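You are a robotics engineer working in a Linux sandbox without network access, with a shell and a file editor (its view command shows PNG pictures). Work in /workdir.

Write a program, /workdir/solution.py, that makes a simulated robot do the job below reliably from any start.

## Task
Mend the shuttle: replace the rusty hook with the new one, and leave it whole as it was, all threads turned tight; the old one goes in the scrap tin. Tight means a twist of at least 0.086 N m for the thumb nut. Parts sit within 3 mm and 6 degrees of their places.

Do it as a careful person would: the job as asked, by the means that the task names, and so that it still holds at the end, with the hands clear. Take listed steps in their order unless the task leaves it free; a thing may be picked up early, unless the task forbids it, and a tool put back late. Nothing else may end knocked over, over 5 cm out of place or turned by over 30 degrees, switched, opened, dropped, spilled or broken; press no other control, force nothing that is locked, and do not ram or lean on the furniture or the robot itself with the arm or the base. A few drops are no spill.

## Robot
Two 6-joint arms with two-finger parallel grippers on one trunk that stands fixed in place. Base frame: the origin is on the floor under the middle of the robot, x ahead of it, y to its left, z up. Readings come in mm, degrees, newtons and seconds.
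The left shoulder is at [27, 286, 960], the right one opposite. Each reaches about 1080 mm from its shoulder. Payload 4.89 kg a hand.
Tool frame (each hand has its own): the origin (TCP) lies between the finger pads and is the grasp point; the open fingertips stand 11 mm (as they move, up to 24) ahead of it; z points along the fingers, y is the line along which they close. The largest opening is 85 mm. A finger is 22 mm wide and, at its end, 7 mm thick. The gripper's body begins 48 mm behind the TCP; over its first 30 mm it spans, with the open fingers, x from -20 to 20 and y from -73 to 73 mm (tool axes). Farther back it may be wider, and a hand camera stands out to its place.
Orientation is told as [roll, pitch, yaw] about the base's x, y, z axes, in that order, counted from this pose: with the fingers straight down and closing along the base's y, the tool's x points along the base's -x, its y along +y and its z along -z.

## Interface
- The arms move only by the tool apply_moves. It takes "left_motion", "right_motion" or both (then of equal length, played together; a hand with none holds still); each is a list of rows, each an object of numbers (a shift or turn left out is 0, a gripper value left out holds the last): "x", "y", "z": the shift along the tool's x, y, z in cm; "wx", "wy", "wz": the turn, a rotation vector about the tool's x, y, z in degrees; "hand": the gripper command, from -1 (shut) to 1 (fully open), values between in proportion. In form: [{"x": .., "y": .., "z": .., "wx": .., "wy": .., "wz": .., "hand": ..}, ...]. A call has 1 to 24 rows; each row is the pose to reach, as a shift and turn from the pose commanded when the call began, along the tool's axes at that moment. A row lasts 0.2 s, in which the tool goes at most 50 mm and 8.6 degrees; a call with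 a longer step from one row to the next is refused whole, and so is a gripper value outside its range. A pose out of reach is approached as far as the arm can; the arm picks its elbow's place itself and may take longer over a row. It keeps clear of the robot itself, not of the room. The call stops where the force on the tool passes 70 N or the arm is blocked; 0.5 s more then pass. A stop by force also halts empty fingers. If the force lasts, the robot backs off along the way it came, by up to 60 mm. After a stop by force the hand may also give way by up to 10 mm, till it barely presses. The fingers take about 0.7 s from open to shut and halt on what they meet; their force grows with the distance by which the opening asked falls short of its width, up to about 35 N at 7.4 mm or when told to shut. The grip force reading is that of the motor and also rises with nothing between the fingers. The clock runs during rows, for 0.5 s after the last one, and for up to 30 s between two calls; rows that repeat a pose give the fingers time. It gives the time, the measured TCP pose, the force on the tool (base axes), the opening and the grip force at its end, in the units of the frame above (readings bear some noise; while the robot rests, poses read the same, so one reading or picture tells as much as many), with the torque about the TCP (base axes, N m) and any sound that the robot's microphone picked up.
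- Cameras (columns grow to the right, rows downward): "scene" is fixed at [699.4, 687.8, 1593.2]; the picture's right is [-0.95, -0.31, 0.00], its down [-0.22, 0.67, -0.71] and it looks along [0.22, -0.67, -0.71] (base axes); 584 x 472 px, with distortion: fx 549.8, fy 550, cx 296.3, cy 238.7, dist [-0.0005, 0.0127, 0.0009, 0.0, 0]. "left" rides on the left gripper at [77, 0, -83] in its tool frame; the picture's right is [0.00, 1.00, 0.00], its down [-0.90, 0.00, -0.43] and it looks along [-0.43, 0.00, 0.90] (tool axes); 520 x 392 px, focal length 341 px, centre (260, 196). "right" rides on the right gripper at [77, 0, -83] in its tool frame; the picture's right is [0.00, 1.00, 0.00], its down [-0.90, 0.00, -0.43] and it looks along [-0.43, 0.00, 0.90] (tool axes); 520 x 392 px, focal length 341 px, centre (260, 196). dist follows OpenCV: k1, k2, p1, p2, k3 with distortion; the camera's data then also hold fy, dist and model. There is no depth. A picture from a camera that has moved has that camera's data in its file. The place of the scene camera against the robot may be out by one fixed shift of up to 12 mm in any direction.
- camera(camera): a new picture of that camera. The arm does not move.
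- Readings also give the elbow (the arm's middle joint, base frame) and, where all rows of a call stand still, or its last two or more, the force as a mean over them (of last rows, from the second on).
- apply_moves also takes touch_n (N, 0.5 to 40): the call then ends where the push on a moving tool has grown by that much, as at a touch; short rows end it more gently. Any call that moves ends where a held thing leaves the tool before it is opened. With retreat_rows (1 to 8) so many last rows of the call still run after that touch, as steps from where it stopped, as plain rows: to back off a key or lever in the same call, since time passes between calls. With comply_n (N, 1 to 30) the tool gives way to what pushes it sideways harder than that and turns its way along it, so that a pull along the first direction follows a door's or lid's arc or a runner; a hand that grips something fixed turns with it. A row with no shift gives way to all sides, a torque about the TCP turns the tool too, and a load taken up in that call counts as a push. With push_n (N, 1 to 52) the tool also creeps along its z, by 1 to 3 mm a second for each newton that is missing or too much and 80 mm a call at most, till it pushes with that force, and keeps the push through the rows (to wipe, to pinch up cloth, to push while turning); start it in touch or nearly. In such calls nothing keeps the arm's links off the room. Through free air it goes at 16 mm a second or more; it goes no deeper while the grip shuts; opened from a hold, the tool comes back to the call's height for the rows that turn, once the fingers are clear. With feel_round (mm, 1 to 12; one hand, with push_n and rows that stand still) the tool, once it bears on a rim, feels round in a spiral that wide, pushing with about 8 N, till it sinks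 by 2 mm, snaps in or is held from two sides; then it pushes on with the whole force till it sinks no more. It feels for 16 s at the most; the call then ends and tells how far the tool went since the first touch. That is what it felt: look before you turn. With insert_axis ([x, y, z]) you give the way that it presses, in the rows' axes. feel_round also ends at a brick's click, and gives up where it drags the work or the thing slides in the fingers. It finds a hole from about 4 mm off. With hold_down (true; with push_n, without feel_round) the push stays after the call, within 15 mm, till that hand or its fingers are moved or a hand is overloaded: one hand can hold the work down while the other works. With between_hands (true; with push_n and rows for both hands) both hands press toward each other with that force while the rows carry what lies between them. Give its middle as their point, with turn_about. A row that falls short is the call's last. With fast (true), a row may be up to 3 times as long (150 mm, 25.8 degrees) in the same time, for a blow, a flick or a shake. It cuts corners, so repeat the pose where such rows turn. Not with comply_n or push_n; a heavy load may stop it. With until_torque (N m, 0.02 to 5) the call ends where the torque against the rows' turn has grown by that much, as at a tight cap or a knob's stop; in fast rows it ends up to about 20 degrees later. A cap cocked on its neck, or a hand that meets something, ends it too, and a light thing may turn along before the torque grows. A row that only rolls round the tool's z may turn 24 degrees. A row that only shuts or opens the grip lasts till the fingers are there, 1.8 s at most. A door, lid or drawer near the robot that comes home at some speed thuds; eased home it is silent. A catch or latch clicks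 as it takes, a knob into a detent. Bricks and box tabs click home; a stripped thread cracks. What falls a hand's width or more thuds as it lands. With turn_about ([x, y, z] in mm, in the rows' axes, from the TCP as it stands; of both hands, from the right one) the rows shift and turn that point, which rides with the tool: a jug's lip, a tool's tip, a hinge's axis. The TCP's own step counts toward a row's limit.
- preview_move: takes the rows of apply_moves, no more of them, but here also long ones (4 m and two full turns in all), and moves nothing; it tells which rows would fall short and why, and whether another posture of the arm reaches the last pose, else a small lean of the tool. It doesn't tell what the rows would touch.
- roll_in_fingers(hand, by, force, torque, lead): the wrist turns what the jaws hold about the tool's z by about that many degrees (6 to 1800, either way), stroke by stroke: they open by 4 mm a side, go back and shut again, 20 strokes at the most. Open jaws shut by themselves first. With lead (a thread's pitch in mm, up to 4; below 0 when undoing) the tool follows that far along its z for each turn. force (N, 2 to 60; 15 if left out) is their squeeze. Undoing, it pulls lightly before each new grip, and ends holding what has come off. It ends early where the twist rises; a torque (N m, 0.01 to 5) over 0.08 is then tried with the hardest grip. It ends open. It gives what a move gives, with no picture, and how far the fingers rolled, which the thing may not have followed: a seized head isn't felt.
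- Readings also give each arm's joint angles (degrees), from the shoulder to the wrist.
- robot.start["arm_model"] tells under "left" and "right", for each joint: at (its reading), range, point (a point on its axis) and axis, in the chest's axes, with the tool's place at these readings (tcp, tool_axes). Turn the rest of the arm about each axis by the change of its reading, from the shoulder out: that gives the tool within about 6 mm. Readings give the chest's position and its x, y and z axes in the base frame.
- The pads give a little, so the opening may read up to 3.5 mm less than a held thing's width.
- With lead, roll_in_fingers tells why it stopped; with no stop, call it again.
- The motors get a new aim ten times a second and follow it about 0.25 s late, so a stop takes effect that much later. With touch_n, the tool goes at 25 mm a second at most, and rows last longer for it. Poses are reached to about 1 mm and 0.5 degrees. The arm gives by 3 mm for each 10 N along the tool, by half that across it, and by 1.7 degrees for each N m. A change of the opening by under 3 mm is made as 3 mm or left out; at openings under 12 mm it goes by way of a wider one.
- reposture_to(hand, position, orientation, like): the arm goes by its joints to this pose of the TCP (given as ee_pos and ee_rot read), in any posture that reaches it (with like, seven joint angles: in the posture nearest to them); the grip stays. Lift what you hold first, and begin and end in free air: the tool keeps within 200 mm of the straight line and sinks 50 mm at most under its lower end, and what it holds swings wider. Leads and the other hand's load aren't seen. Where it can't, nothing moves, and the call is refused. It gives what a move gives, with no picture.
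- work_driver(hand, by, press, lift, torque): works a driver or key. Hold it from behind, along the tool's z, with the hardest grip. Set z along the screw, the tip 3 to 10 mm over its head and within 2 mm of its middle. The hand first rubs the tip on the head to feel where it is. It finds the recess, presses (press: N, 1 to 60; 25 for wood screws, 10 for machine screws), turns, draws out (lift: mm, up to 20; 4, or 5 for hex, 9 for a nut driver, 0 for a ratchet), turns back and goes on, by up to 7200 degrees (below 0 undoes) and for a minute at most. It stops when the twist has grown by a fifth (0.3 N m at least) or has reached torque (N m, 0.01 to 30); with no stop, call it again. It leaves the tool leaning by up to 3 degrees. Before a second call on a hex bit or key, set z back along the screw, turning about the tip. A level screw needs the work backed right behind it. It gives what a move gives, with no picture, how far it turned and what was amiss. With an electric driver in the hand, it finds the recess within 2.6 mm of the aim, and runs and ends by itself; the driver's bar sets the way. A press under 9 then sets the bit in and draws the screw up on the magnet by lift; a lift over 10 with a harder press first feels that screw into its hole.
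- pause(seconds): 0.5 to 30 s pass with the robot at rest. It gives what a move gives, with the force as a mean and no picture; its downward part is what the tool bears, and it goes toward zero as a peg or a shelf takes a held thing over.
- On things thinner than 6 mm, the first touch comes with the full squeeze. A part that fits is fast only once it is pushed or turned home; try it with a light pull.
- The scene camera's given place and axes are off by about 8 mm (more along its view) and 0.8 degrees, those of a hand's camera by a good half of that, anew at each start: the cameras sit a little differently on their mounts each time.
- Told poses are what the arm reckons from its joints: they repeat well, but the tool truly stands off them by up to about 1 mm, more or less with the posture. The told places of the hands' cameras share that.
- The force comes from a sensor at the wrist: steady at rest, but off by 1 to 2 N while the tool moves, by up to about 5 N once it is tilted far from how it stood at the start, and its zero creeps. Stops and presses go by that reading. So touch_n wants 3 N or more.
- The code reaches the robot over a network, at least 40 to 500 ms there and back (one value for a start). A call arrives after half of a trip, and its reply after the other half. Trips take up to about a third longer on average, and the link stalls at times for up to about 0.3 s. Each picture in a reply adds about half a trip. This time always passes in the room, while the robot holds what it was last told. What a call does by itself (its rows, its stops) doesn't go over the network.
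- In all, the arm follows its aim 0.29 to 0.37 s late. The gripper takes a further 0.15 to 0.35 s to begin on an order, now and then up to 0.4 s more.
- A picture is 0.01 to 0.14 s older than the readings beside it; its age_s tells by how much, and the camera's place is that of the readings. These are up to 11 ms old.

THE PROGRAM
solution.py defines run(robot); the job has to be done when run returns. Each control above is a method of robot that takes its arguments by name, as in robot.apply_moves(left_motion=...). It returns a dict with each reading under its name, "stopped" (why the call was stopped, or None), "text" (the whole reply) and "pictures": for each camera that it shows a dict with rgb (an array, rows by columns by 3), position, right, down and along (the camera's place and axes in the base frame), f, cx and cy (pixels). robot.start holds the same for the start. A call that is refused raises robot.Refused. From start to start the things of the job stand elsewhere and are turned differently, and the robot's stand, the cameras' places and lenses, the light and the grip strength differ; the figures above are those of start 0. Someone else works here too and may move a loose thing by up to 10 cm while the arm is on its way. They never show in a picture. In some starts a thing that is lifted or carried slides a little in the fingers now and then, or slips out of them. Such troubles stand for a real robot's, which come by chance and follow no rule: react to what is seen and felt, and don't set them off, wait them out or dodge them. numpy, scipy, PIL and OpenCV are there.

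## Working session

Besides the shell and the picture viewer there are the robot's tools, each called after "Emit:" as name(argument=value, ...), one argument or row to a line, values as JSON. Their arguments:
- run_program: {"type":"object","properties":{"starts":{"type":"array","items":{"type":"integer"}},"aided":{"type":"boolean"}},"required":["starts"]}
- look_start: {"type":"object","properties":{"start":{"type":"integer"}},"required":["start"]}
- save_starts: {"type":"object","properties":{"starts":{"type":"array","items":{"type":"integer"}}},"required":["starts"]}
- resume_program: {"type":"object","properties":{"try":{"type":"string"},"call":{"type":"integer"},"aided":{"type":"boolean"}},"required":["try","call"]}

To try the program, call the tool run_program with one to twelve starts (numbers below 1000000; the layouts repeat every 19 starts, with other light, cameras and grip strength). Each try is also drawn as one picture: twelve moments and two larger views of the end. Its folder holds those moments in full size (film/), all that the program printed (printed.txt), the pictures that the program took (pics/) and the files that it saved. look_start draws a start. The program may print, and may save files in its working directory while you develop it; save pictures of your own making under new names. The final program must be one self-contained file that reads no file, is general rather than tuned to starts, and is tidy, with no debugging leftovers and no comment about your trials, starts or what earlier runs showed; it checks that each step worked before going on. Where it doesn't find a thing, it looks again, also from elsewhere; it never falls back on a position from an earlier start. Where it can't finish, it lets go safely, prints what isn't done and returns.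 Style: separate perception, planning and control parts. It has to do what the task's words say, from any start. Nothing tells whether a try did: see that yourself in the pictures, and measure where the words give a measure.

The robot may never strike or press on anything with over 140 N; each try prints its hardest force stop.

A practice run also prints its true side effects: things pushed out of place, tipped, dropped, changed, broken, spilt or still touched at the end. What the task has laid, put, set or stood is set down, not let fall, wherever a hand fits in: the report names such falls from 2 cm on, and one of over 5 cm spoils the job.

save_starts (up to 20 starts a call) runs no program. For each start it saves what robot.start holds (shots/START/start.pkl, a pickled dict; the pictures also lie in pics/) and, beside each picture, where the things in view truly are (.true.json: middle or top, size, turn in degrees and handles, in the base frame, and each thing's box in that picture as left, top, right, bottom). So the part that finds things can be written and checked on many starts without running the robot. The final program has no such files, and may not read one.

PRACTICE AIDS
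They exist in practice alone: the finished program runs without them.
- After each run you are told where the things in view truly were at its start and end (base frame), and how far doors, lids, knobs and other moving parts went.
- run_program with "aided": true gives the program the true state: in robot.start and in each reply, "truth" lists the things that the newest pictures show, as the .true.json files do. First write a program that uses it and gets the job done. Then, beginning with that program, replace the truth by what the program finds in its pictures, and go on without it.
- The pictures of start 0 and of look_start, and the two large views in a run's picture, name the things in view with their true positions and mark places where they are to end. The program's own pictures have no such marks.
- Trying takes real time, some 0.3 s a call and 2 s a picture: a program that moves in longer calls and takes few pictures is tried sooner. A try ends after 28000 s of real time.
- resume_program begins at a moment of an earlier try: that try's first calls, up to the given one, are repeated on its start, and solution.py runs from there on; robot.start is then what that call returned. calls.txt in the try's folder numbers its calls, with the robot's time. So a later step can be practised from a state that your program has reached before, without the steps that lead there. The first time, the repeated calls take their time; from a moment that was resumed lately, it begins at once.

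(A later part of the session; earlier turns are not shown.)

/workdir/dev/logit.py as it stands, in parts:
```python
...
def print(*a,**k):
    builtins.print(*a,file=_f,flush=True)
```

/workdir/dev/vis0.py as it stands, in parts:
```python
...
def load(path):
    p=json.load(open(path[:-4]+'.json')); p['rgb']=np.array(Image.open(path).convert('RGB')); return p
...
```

```bash
cd /workdir; ls; ls dev; wc -l dev/*.py; cat dev/aided1.py
```

```text
dev
pics
runs
shots
solution.py
start0
aided1.py
base.py
kin.py
logit.py
mont.py
t1.py
t2.py
vis0.py
  208 dev/aided1.py
   59 dev/base.py
   15 dev/kin.py
    4 dev/logit.py
   18 dev/mont.py
   30 dev/t1.py
   20 dev/t2.py
   76 dev/vis0.py
  430 total
import builtins, pickle, os
import numpy as np
from scipy.spatial.transform import Rotation as Rot
_f=open('log.txt','w')
def log(*a): builtins.print(*a,file=_f,flush=True)
np.set_printoptions(suppress=True,precision=1)
R0=np.diag([-1.,1,-1])
def rot(yaw,pitch=0,roll=0): return Rot.from_euler('xyz',[roll,pitch,yaw],degrees=True).as_matrix()@R0
def tip(w): return np.interp(w,[0,12,25,38,50,58,70,85.2],[23.7,23.9,23.6,22.6,20.9,19.2,16,11])
def stretch(hand,P,R):
    sg=1 if hand=='left' else -1
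    W=np.array(P)-242*R[:,2]-[60,420*sg,960.]
    rho=np.hypot(*W[:2]); az=np.arctan2(W[1],W[0])+sg*np.arcsin(134/rho)
    u=np.array([np.cos(az),np.sin(az),0]); n=sg*np.array([u[1],-u[0],0])
    a=np.cross(n,R[:,2]); a*=np.sign(a@u)/np.linalg.norm(a)
    return np.linalg.norm(W-134*n-100*a),np.degrees(az)
class Abort(Exception): pass
class Link:
    def __init__(s,robot): s.robot=robot; s.r=robot.start; s.n=0; s.truth=[]
    def call(s,name,**k):
        s.r=getattr(s.robot,name)(**k)
        ex=[l for l in s.r['text'].split('\n') if not l.startswith(('time_s','left_','right_','chest','left joints','right joints','stops so far')) and 'changed by as much' not in l]
        if ex: log('      >>',s.r['time_s'],[e[:110] for e in ex])
        return s.r
class Hand:
    def __init__(s,link,side): s.l=link; s.side=side
    def __getitem__(s,k): return s.l.r[s.side+'_'+k]
    @property
    def p(s): return np.array(s['ee_pos'])
    @property
    def rpy(s):
        r=np.array(s['ee_rot']); j=s['joint angles']; g=(j[0]-j[6])*(1 if s.side=='right' else -1)
        r[2]=g+(r[2]-g+180)%360-180; return r
    def rows(s,rows,**k): return s.l.call('apply_moves',**{s.side+'_motion':rows},**k)
    def move(s,p=None,yaw=None,pitch=0,w=None,step=45,**k):
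        p=s.p if p is None else np.array(p,float); goal=np.array([0,pitch,s.rpy[2] if yaw is None else yaw],float)
        while True:
            p0,a0=s.p,s.rpy; Rc=rot(*a0[::-1])
            n=max(1,int(np.ceil(max(np.linalg.norm(p-p0)/step,np.linalg.norm(goal-a0)/8)))); m=min(n,21)
            rows=[]
            for i in range(1,m+1):
                d=Rc.T@(p-p0)*i/n/10; wv=Rot.from_matrix(Rc.T@rot(*(a0+(goal-a0)*i/n)[::-1])).as_rotvec(degrees=True)
                rows.append(dict(zip(('x','y','z','wx','wy','wz'),map(float,np.r_[d,wv]))))
                if w is not None: rows[-1]['hand']=w/42.5-1
            r=s.rows(rows+rows[-1:],**k)
            if m==n or r['stopped']: return r
    def grip(s,w): return s.rows([{'hand':w/42.5-1}])
    def show(s,t): log('  ',t,s.l.r['time_s'],s.p,s.rpy,'F',s['ft_force'],'w',s['width'],s['finger_force'])
    def look(s,tag,cam=None):
        r=s.l.robot.camera(camera=cam or s.side); s.l.n+=1; s.l.truth=r['truth']
        pic=dict(r['pictures'][cam or s.side]); pic.pop('rgb')
        pickle.dump(dict(pic=pic,side=cam or s.side,p=s.p,rpy=s.rpy,w=s['width'],truth=r['truth'],tag=tag,t=r['time_s']),open('v%03d_%s.pkl'%(s.l.n,tag),'wb'))
        import cv2; cv2.imwrite('v%03d_%s.png'%(s.l.n,tag),r['pictures'][cam or s.side]['rgb'][...,::-1])
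        return r['truth']
PARTS={'cover':('shuttle cover',58,74,40,14),'case':('bobbin case',25,38,15,12),'bobbin':('wound bobbin',20,33,12,10.5),'nut':('thumb nut',18,30,12,10.5),
       'ring':('race ring',50,64,8,7),'old':('rusty hook',23,37,15,8.5),'new':('new hook',23,37,15,8.5)}
def get(truth,name,near):
    c=[t for t in truth if t['name']==name and 'centre' in t]
    return min(c,key=lambda t:np.linalg.norm(np.array(t['centre'][:2])-near[:2])) if c else None
def run(robot):
    try: job(robot)
    except Abort as e: log('ABORT',e); print('ABORT',e)
def job(robot):
    l=Link(robot); R=Hand(l,'right'); L=Hand(l,'left')
    for w in (85,50,20):
        l.call('apply_moves',left_motion=[{'hand':w/42.5-1}],right_motion=[{'hand':w/42.5-1}]); R.look('cal'); L.look('cal')
    L.move([620,250,1080],0,w=85); T=L.look('surveyL'); 
    hook=np.array(get(T,'new hook',np.zeros(2))['centre']); tin=np.array([t for t in T if t['name']=='scrap tin'][0].get('centre',[t for t in T if t['name']=='scrap tin'][0].get('top')))
    L.move([500,380,1100],0)
    R.move([600,-120,1080],0,w=85); S=np.array(get(R.look('surveyR'),'shuttle cover',np.zeros(2))['centre'],float); S[2]=0
    HI=935
    def travel(H,p,yaw,pitch=0,w=None,step=45):
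        if H.p[2]<HI-5:
            H.move([*H.p[:2],HI],None,H.rpy[1],step=step)
        H.move([*p[:2],max(HI,p[2])],yaw,pitch,w,step)
        if p[2]<HI: H.move(p,yaw,pitch,step=step)
    def state(kind,near,T,tag):
        t=get(T,PARTS[kind][0],near); log('  ',tag,kind,t and (t['centre'],t['yaw'],t['tilt'])); return t
    def wide(H,tag):
        H.look(tag+'_scene','scene'); log('   scene truth',[(t['name'],t.get('centre'),t.get('tilt')) for t in l.truth])
    def pick(H,kind,near,yaw,pitch=0,turn=False):
        name,width,opening,height,depth=PARTS[kind]; near=np.array(near,float)
        for k in range(4):
            z=near[2]+height/2-depth+tip(width)
            Rm=rot(yaw,pitch); back=Rm[:,2]*tip(width)
            low=np.array([near[0],near[1],near[2]+height/2-depth+11*abs(np.sin(np.radians(pitch)))])
            g=low-back+np.r_[Rm[:2,2]*12,0]
            travel(H,g+[0,0,35],yaw,pitch,opening)
            t=state(kind,near,H.look('hover_'+kind),'hover')
            if t is None: wide(H,'lost'); t=get(l.truth,name,near)
            if t is None: raise Abort('lost '+kind)
            if np.linalg.norm(t['centre'][:2]-near[:2])<2.5: break
            log('MOVED',kind,near,t['centre'],t['yaw']); near=np.array(t['centre'],float)
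        if t['tilt']>10: raise Abort('tilted '+kind)
        H.move(g,yaw,pitch,step=5,touch_n=5)
        if turn:
            for k in range(6):
                r=l.call('roll_in_fingers',hand=H.side,by=-1800,force=20,lead=-0.8)
                if r['stopped']: break
        else: H.grip(0)
        H.show('gripped'); g=H.p
        H.move(g+[0,0,30 if kind!='cover' else 45],None,pitch,step=4); H.show('lifted')
        held(H,kind,'lift')
    def held(H,kind,tag):
        name,width=PARTS[kind][:2]
        t=get(H.look(tag+'_'+kind),name,H.p)
        rel=t and rot(*H.rpy[::-1]).T@(np.array(t['centre'])-H.p)
        log('   held',tag,kind,rel,t and (t['yaw'],t['tilt']),H['width'])
        if H['width']<width-5:
            log('SLIPPED',kind,tag,H.p,t); l.call('pause',seconds=2); wide(H,'slip'); H.grip(85); travel(H,[*H.p[:2],HI],90); H.look('slip')
            t=get(l.truth,name,H.p) or t
            raise Slip(kind,t)
    class Slip(Exception): pass
    def put(H,kind,at,yaw,pitch=0,floor=740):
        name,width,opening,height,depth=PARTS[kind]
        Rm=rot(yaw,pitch); low=np.array([at[0],at[1],floor+height-depth+11*abs(np.sin(np.radians(pitch)))])
        g=low-Rm[:,2]*tip(width)+np.r_[Rm[:2,2]*12,0]
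        travel(H,g+[0,0,30],yaw,pitch,step=30); held(H,kind,'carry')
        if floor>740:
            t=get(l.truth,'scrap tin',g)
            if t and np.linalg.norm(np.array(t['centre'][:2])-at[:2])>10:
                log('MOVED tin',at,t['centre']); g[:2]+=np.array(t['centre'][:2])-at[:2]; travel(H,g+[0,0,30],yaw,pitch,step=30)
        H.move(g-[0,0,8],yaw,pitch,step=2,touch_n=4); H.show('down'); H.grip(opening)
        H.move(H.p+[0,0,35],yaw,pitch,step=20); t=state(kind,g,H.look('put_'+kind),'put'); return np.array(t['centre'],float)
    def fit(kind,at,seat,top):
        H=R; name,width,opening,height,depth=PARTS[kind]
        dz=height-depth+tip(width)
        travel(H,[*at[:2],max(top+dz+12,900)],90,step=30); held(H,kind,'carry')
        t=get(l.truth,name,H.p); off=np.array(t['centre'][:2])-H.p[:2]
        if np.linalg.norm(off)<1.3: off*=0
        H.move([*(at[:2]-off),top+dz+3],90,step=5); H.show('over')
        for k in range(3):
            H.rows([{}]*14,push_n=5,comply_n=2); H.show('pushed (want %.1f)'%(seat+dz))
            if H.p[2]<seat+dz+2.5: break
        else:
            H.rows([{}]*2,push_n=8,feel_round=3); H.show('felt')
        if kind=='nut':
            for k in range(6):
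                r=l.call('roll_in_fingers',hand=H.side,by=1800,force=20,lead=0.8,torque=0.12)
                if r['stopped']: break
            H.grip(0); zero=np.mean([l.call('pause',seconds=1.5)['right_wrist_torque'][2] for _ in range(2)]); ts=[]
            for k in range(10):
                H.rows([{'wz':2.5}]); tq=l.call('pause',seconds=1.5)['right_wrist_torque'][2]-zero; ts.append(round(tq,3))
                if tq>0.14: break
            log('   torque',zero,ts,H['width']); H.rows([{'wz':-2.}])
        H.grip(opening); H.move(H.p+[0,0,30],None,step=10); H.move(None,90); state(kind,at,H.look('fitted_'+kind),'fitted')
    def press(z,force):
        R.move([S[0],S[1],z+24+8],90,w=0); R.move([S[0],S[1],z+24-3],90,step=2,touch_n=4); R.show('touch')
        for f in force:
            r=R.rows([{}]*8,push_n=f); R.show('press')
            if 'snap' in r['text']: break
        R.move(R.p+[0,0,35],90); R.grip(50); R.look('pressed')
    def plan(*spots,hands=(R,L)):
        for pitch in (0,-8,-15,-22,-30,-36):
            for H in hands:
                ok=True; ys=[]
                for p in spots:
                    az=stretch(H.side,p,R0)[1]; yaw=az if pitch else (0 if abs(p[0]-S[0]+150)>20 and p[1]>S[1]+130 else (90 if H is R else -70))
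                    if not pitch and p[1]<S[1]+135 and p[0]>S[0]-120: yaw=-90
                    Rm=rot(yaw,pitch); ys.append(yaw)
                    ok&=max(stretch(H.side,np.r_[p[:2],z]-Rm[:,2]*24+np.r_[Rm[:2,2]*12,0],Rm)[0] for z in (748,915))<808
                if ok: return H,ys,pitch
        raise Abort('no reach')
    def park(H): travel(H,[500,380*(1 if H is L else -1),1050],0)
    def retry(fn,kind,near,*a,**k):
        for n in range(3):
            try: return fn(near,n)
            except Slip as e:
                t=e.args[1]
                if t is None or t['tilt']>10: raise Abort('slipped %s %s'%(kind,t))
                near=np.array(t['centre'],float)
        raise Abort('slips')
    slot={'cover':-335,'case':-235,'bobbin':-190,'nutA':-150,'nutB':-110,'ring':-30,'old':55}
    where={}
    for key,at in (('cover',[0,0,850]),('case',[0,0,856.5]),('bobbin',[0,0,855]),('nutA',[0,-38,853]),('nutB',[0,38,853]),('ring',[0,0,843])):
        kind=key.rstrip('AB'); log('OFF',key)
        def go(near,n):
            pick(R,kind,near,90,turn=kind=='nut' and n==0); return put(R,kind,S+[-153,slot[key],0],90)
        where[key]=retry(go,kind,S+at)
        if key=='cover':
            for yaw in (90,0): travel(R,S+[0,0,895],yaw,w=70); R.look('shuttle')
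    log('OFF old')
    for yaw in (-90,0): travel(R,S+[0,0,895],yaw,w=70); R.look('oldbeak')
    def go(near,n):
        pick(R,'old',near,90); return put(R,'old',S+[-153,55,0],90)
    old=retry(go,'old',S+[0,0,841.5])
    travel(R,S+[0,0,895],90,w=70); R.look('bare')
    H,ys,pitch=plan(old,tin); log('plan old',H.side,ys,pitch)
    if H is L: park(R)
    def go(near,n):
        pick(H,'old',near,ys[0],pitch); return put(H,'old',tin,ys[1],pitch,floor=744)
    retry(go,'old',old)
    H2,ys,pitch=plan(hook,S+[-153,55,747]); log('plan new',H2.side,ys,pitch)
    if H2 is not H: park(H)
    def go(near,n):
        pick(H2,'new',near,ys[0],pitch); return put(H2,'new',S+[-153,55,0],ys[1],pitch)
    where['new']=retry(go,'new',hook)
    if H2 is L: park(L)
    for key,at,seat,top in (('new',[0,0,0],834,860.5),('ring',[0,0,0],839,857.5),('nutB',[0,38,0],852,857.5),('nutA',[0,-38,0],852,857.5),('bobbin',[0,0,0],849,860.5),('case',[0,0,0],851,861),('cover',[0,0,0],831,864)):
        kind=key.rstrip('AB'); log('ON',key)
        def go(near,n):
            pick(R,kind,near,90); fit(kind,S+at,seat,top)
        retry(go,kind,where[key])
        if key=='new':
            for yaw in (0,-90): R.move(S+[0,0,895],yaw,w=70); R.look('newbeak')
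        if key=='case': press(864,(12,20,26,32))
        if key=='cover': press(870,(20,28,34,40))
    park(R); log('DONE')
```

```bash
cd /workdir; cat dev/vis0.py; cat dev/t1.py; cat dev/t2.py; cat dev/kin.py
```

```text
import numpy as np, cv2, json
from scipy.spatial.transform import Rotation as Rot
from scipy.optimize import least_squares
from PIL import Image
_a=np.arctan2(0.4305,0.9026)
MOUNT_P=np.array([77.,0,-83])
MOUNT_R=np.array([[0,1,0],[-np.cos(_a),0,-np.sin(_a)],[-np.sin(_a),0,np.cos(_a)]]).T
def load(path):
    p=json.load(open(path[:-4]+'.json')); p['rgb']=np.array(Image.open(path).convert('RGB')); return p
def tip(w): return np.interp(w,[0,12,25,38,50,58,70,85.2],[23.7,23.9,23.6,22.6,20.9,19.2,16,11])
class View:
    def __init__(s,p,off=np.zeros(6)):
        s.rgb=p['rgb']; s.f=p['f']; s.c=np.array([p['cx'],p['cy']])
        told=Rot.from_matrix(np.array([p['right'],p['down'],p['along']],float).T).as_matrix()
        s.tool_R=told@MOUNT_R.T; s.tool_p=np.array(p['position'])-s.tool_R@MOUNT_P
        s.img=cv2.GaussianBlur(s.rgb.astype(np.float32),(0,0),0.7)
        s.gx=cv2.Sobel(s.img,-1,1,0)/8; s.gy=cv2.Sobel(s.img,-1,0,1)/8
        s.set(off)
    def set(s,off):
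        s.cam_p=MOUNT_P+off[:3]; s.cam_R=Rot.from_rotvec(off[3:],degrees=True).as_matrix()@MOUNT_R
        s.p=s.tool_p+s.tool_R@s.cam_p; s.R=s.tool_R@s.cam_R
    def project(s,X):
        d=(X-s.p)@s.R
        return s.c+s.f*d[...,:2]/d[...,2:]-PIX
    def from_tool(s,X): return s.tool_p+X@s.tool_R.T
    def on_plane(s,uv,z):
        uv=np.asarray(uv,float)+PIX
        d=np.concatenate([(uv-s.c)/s.f,np.ones(uv.shape[:-1]+(1,))],-1)@s.R.T
        return s.p+d*((z-s.p[2])/d[...,2:])
PIX=0.5
def sample(img,uv):
    uv=np.asarray(uv,np.float32); sh=uv.shape[:-1]; f=uv.reshape(-1,2)
    n=len(f); pad=(-n)%1024
    f=np.concatenate([f,np.zeros((pad,2),np.float32)]).reshape(-1,1024,2)
    o=cv2.remap(img,f,None,cv2.INTER_LINEAR,borderMode=cv2.BORDER_REPLICATE)
    return o.reshape((-1,)+img.shape[2:])[:n].reshape(sh+img.shape[2:])
def line(a,b,n,m=0.12):
    a=np.array(a,float);b=np.array(b,float); t=np.linspace(m,1-m,n)[:,None]
    P=a+(b-a)*t; return np.stack([P,P+0.1*(b-a)/np.linalg.norm(b-a)],1)
def circle(r,z,n,c=(0,0),a0=0,a1=360):
    a=np.radians(np.linspace(a0,a1,n,endpoint=False))[:,None]+np.array([0,0.005])
    return np.stack([c[0]+r*np.cos(a),c[1]+r*np.sin(a),z+0*a],-1)
def normals(uv):
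    t=uv[...,1,:]-uv[...,0,:]; t/=np.linalg.norm(t,axis=-1,keepdims=True)+1e-9
    return uv[...,0,:],np.stack([t[...,1],-t[...,0]],-1)
def edges(view,uv,reach):
    p,n=normals(uv)
    t=np.arange(-reach,reach+0.01,0.25)
    q=p[:,None]+n[:,None]*t[None,:,None]
    g=np.linalg.norm(sample(view.gx,q)*n[:,None,:1]+sample(view.gy,q)*n[:,None,1:],axis=-1)
    peak=np.zeros(g.shape,bool); peak[:,1:-1]=(g[:,1:-1]>=g[:,:-2])&(g[:,1:-1]>g[:,2:])
    k=np.argmax(np.sqrt(g)*peak*np.exp(-0.5*(t/(0.7*reach))**2),1); i=np.arange(len(p))
    st=g[i,k]*peak[i,k]
    w=np.clip(g-0.6*st[:,None],0,None)*(np.abs(t[None]-t[k][:,None])<1.6)
    d=(w*t).sum(1)/(w.sum(1)+1e-9)
    h,wd=view.rgb.shape[:2]
    ins=(p[:,0]>2)&(p[:,0]<wd-3)&(p[:,1]>2)&(p[:,1]<h-3)
    return p+n*d[:,None],n,st*ins
def fit(views,model,x0,sigma,reaches=(4,2.5,1.5,1.5),prior=None):
    x=np.array(x0,float); prior=x.copy() if prior is None else prior
    for reach in reaches:
        found=[edges(v,uv,reach) for v,uv in zip(views,model(x))]
        q,n,st=(np.concatenate(a) for a in zip(*found)); w=np.clip(st/10,0,1)
        def miss(x): return ((np.concatenate(model(x))[:,0]-q)*n).sum(1)
        for _ in range(4):
            r=miss(x); J=np.stack([(miss(x+e*1e-3)-r)/1e-3 for e in np.eye(len(x))],1)
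            W=w/(1+(r/(0.3*reach))**2)/0.5**2
            x-=np.linalg.solve(J.T@(J*W[:,None])+np.diag(1/sigma**2),J.T@(W*r)+(x-prior)/sigma**2)
    return x,miss(x),st
def overlay(view,uv,scale=4,box=None):
    im=view.rgb if box is None else view.rgb[box[1]:box[3],box[0]:box[2]]
    im=cv2.resize(im,None,fx=scale,fy=scale,interpolation=cv2.INTER_CUBIC)
    for p in uv.reshape(-1,2):
        p=(p-(box[:2] if box else 0)+0.5)*scale-0.5
        cv2.circle(im,(int(p[0]*16),int(p[1]*16)),16,(0,255,0),-1,cv2.LINE_AA,4)
    return im
from vis0 import *
import glob
def fingers(w,d=(11,7,1.7,37.5,0,0)):
    hx,th,pad,ln,dz,dy=d; t=tip(w)+dz; out=[]
    for s in (-1,1):
        y=s*(w/2+dy); yo=y+s*th; yp=y+s*pad
        out+=[line((hx,y,t),(hx,yo,t),8),line((hx,y,t),(-hx,y,t),8),line((-hx,y,t),(-hx,y,t-ln),14),
              line((hx,yo,t),(hx,yo,t-ln),10),line((hx,yp,t),(hx,yp,t-ln),10),line((hx,yp,t-ln),(hx,yo,t-ln),8,0.2)]
    return np.concatenate(out)
if __name__=='__main__':
    fs=sorted(glob.glob('../runs/004_start0/pics/*right.png'))[1:8]
    ws=[84.9,69.9,57.9,50.1,38.1,24.9,12.0]
    views=[View(load(f)) for f in fs]
    def score(off):
        s=0
        for v,w in zip(views,ws):
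            v.set(off); p,n=normals(v.project(v.from_tool(fingers(w))))
            s+=np.minimum(np.linalg.norm(sample(v.gx,p)*n[:,:1]+sample(v.gy,p)*n[:,1:],axis=-1),20).mean()
        return s
    import itertools
    best=max((np.array([a,b,c,0,0,0.]) for a,b,c in itertools.product(range(-6,7,2),range(-6,7),range(-6,7,2))),key=score); print(best)
    def model(x):
        o=[]
        for i,(v,w) in enumerate(zip(views,ws)):
            v.set(x[:6]); d=x[6:12].copy(); d[4]+=x[12+i]; o.append(v.project(v.from_tool(fingers(w,d))))
        return o
    x,r,st=fit(views,model,np.r_[best,11,7,1.7,37.5,0,0,np.zeros(7)],np.r_[[4]*3,[0.5]*3,0.3,1,1,1,0.01,0.3,[0.4]*7],reaches=(5,4,3,2,1.5,1.5))
    print(x.round(2),np.median(abs(r)))
    uv=model(x)
    Image.fromarray(np.vstack([overlay(views[i],uv[i][:,0],3,(50,230,470,392)) for i in (0,5)])).save('/tmp/m.png')
from vis0 import *
import glob
np.set_printoptions(suppress=True,precision=2,linewidth=150)
fs=['../runs/003_start0/pics/%03d_right.png'%i for i in (31,33,36,38,40,43)]
views=[View(load(f)) for f in fs]
def shuttle(d):
    rn,zn,rc,zc,sep=d
    return np.concatenate([circle(rn,zn,24,(0,sep)),circle(rn,zn,24,(0,-sep)),circle(rc,zc,30),circle(25,847,12,a0=-60,a1=60),circle(25,847,12,a0=120,a1=240)])
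def model(x):
    o=[]
    for i,v in enumerate(views):
        v.set(x[:6]); o.append(v.project(shuttle(x[9:14])+x[6:9]+x[14+3*i:17+3*i]))
    return o
x,r,st=fit(views,model,np.r_[-1,2.2,5.1,0,0.5,-0.35,845,-50,0,8.7,859,12,864,38,np.zeros(18)],np.r_[[4]*3,[0.5]*3,2,2,0.5,1,0.3,1,0.3,0.1,[0.15]*18],reaches=(5,4,3,2,1.5,1.5))
print(x[:6],x[6:9],x[9:14],x[14:].reshape(-1,3),np.median(abs(r)))
uv=model(x)
Image.fromarray(np.vstack([np.hstack([overlay(views[i],uv[i][:,0],2,(110,80,410,370)) for i in k]) for k in ((1,2,3),(4,5,0))])).save('/tmp/m.png')
import re
for f in sorted(glob.glob('../runs/003_start0/pics/*right.json')):
    v=View(load(f[:-5]+'.png')); print(f[-14:],v.tool_p,Rot.from_matrix(v.tool_R@np.diag([-1,1,-1])).as_euler('xyz',degrees=True))
from base import *
def stretch(hand,P,R):
    sg=1 if hand=='left' else -1
    B=np.array([60,420*sg,960.]); z=R[:,2]
    W=np.array(P)-242*z-B
    rho=np.hypot(*W[:2]); az=np.arctan2(W[1],W[0])+sg*np.arcsin(134/rho)
    u=np.array([np.cos(az),np.sin(az),0]); n=sg*np.array([u[1],-u[0],0])
    a=np.cross(n,z); a/=np.linalg.norm(a)
    if a@u<0 and abs(z[2])>0.3: a=-a
    return np.linalg.norm(W-134*n-100*a)
if __name__=='__main__':
    for P,r in [([969.6,195.7,968.6],[-0.2,-10.8,0.1]),([927.7,117.4,977.8],[-0.4,-7.6,0.2]),([876.2,18.0,942.6],[0,-3.6,0.2]),([941.7,227.3,919.9],[-0.3,-0.5,-1.2]),([947.4,235.4,900.1],[0,0,0]),([1081.4,137.3,1000.0],[-0.3,-49.6,0.2]),([536.2,163.3,1115.8],[0,0,0])]:
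        print(stretch('left',P,rot_of(r)))
    print(np.linalg.norm([469.6-60,310.8-420,397.8]))
    for P in ([845,-50,930],[845,-50,1000],[845,-12,930],[845,50,930],[875,-50,890],[802,89,930]): print(P,stretch('right',P,R0))
```

```bash
cd /workdir; sed -i "s/t=r\['time_s'\]),open/t=s.l.r['time_s']),open/" dev/aided1.py; grep -n "tag=tag" dev/aided1.py; cp dev/aided1.py solution.py; python3 - <<'E'
import json
t=json.load(open('/workdir/shots/1/pics/000_scene.true.json')) if __import__('os').path.exists('/workdir/shots/1/pics/000_scene.true.json') else None
print(t)
E
ls shots/1 shots/1/pics; ls runs
```

```text
52:        pickle.dump(dict(pic=pic,side=cam or s.side,p=s.p,rpy=s.rpy,w=s['width'],truth=r['truth'],tag=tag,t=s.l.r['time_s']),open('v%03d_%s.pkl'%(s.l.n,tag),'wb'))
{'time_s': 0.0, 'things': [{'name': 'new hook', 'centre': [730.0, 64.0, 747.0], 'size': [40.0, 38.0, 15.0], 'yaw': -103.0, 'tilt': 0, 'foot_top_z': [740.0, 755.0], 'box': [312, 283, 332, 299]}, {'name': 'shuttle cover', 'centre': [695.0, -50.0, 850.0], 'size': [104.0, 58.0, 40.0], 'yaw': -90.0, 'tilt': 0, 'foot_top_z': [830.0, 870.0], 'box': [341, 202, 389, 253]}, {'name': 'scrap tin', 'top': [646.0, 283.0, 744.0], 'size': [104.0, 79.0], 'yaw': -102.0}, {'name': 'cream sewing machine', 'centre': [764.0, -190.0, 807.0], 'size': [400.0, 282.0, 134.0], 'yaw': -90.0, 'tilt': 0, 'foot_top_z': [740.0, 874.0], 'box': [269, 129, 437, 292]}, {'name': 'scrap tin', 'centre': [646.0, 283.0, 751.0], 'size': [110.0, 85.0, 22.0], 'yaw': -102.0, 'tilt': 0, 'foot_top_z': [740.0, 762.0], 'box': [268, 354, 341, 426]}]}
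shots/1:
pics
start.pkl

shots/1/pics:
000_left.json
000_left.png
000_left.true.json
000_right.json
000_right.png
000_right.true.json
000_scene.json
000_scene.png
000_scene.true.json
002_start0
003_start0
004_start0
005_start0
006_start0
007_start0
008_start1
008_start2
008_start3
008_start4
009_start0
010_start0
011_start0
012_start0
013_start1
013_start12
013_start13
013_start15
013_start18
013_start2
013_start3
013_start4
013_start5
013_start6
013_start7
013_start8
```

Emit:
run_program(
  starts=[1],
  aided=true,
)

```text
start 1: the program ran to its end; ended at 1360 s after 389 calls; force stops 0; side effects: none; picture: runs/014_start1/film.png
truly, at the start (base frame, mm): new hook middle [730.0, 64.0, 747.0], turned -103.0 degrees; shuttle cover middle [695.0, -50.0, 850.0], turned -90.0 degrees; scrap tin top [646.0, 283.0, 744.0], turned -102.0 degrees; cream sewing machine middle [764.0, -190.0, 807.0], turned -90.0 degrees; scrap tin middle [646.0, 283.0, 751.0], turned -102.0 degrees
truly, at the end (base frame, mm): shuttle cover middle [699.0, -49.0, 867.0], turned -92.0 degrees; rusty hook middle [646.0, 283.0, 751.0], turned -21.0 degrees; scrap tin top [646.0, 283.0, 744.0], turned -102.0 degrees; scrap tin middle [646.0, 283.0, 751.0], turned -102.0 degrees; cream sewing machine middle [761.0, -186.0, 807.0], turned -89.0 degrees
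```

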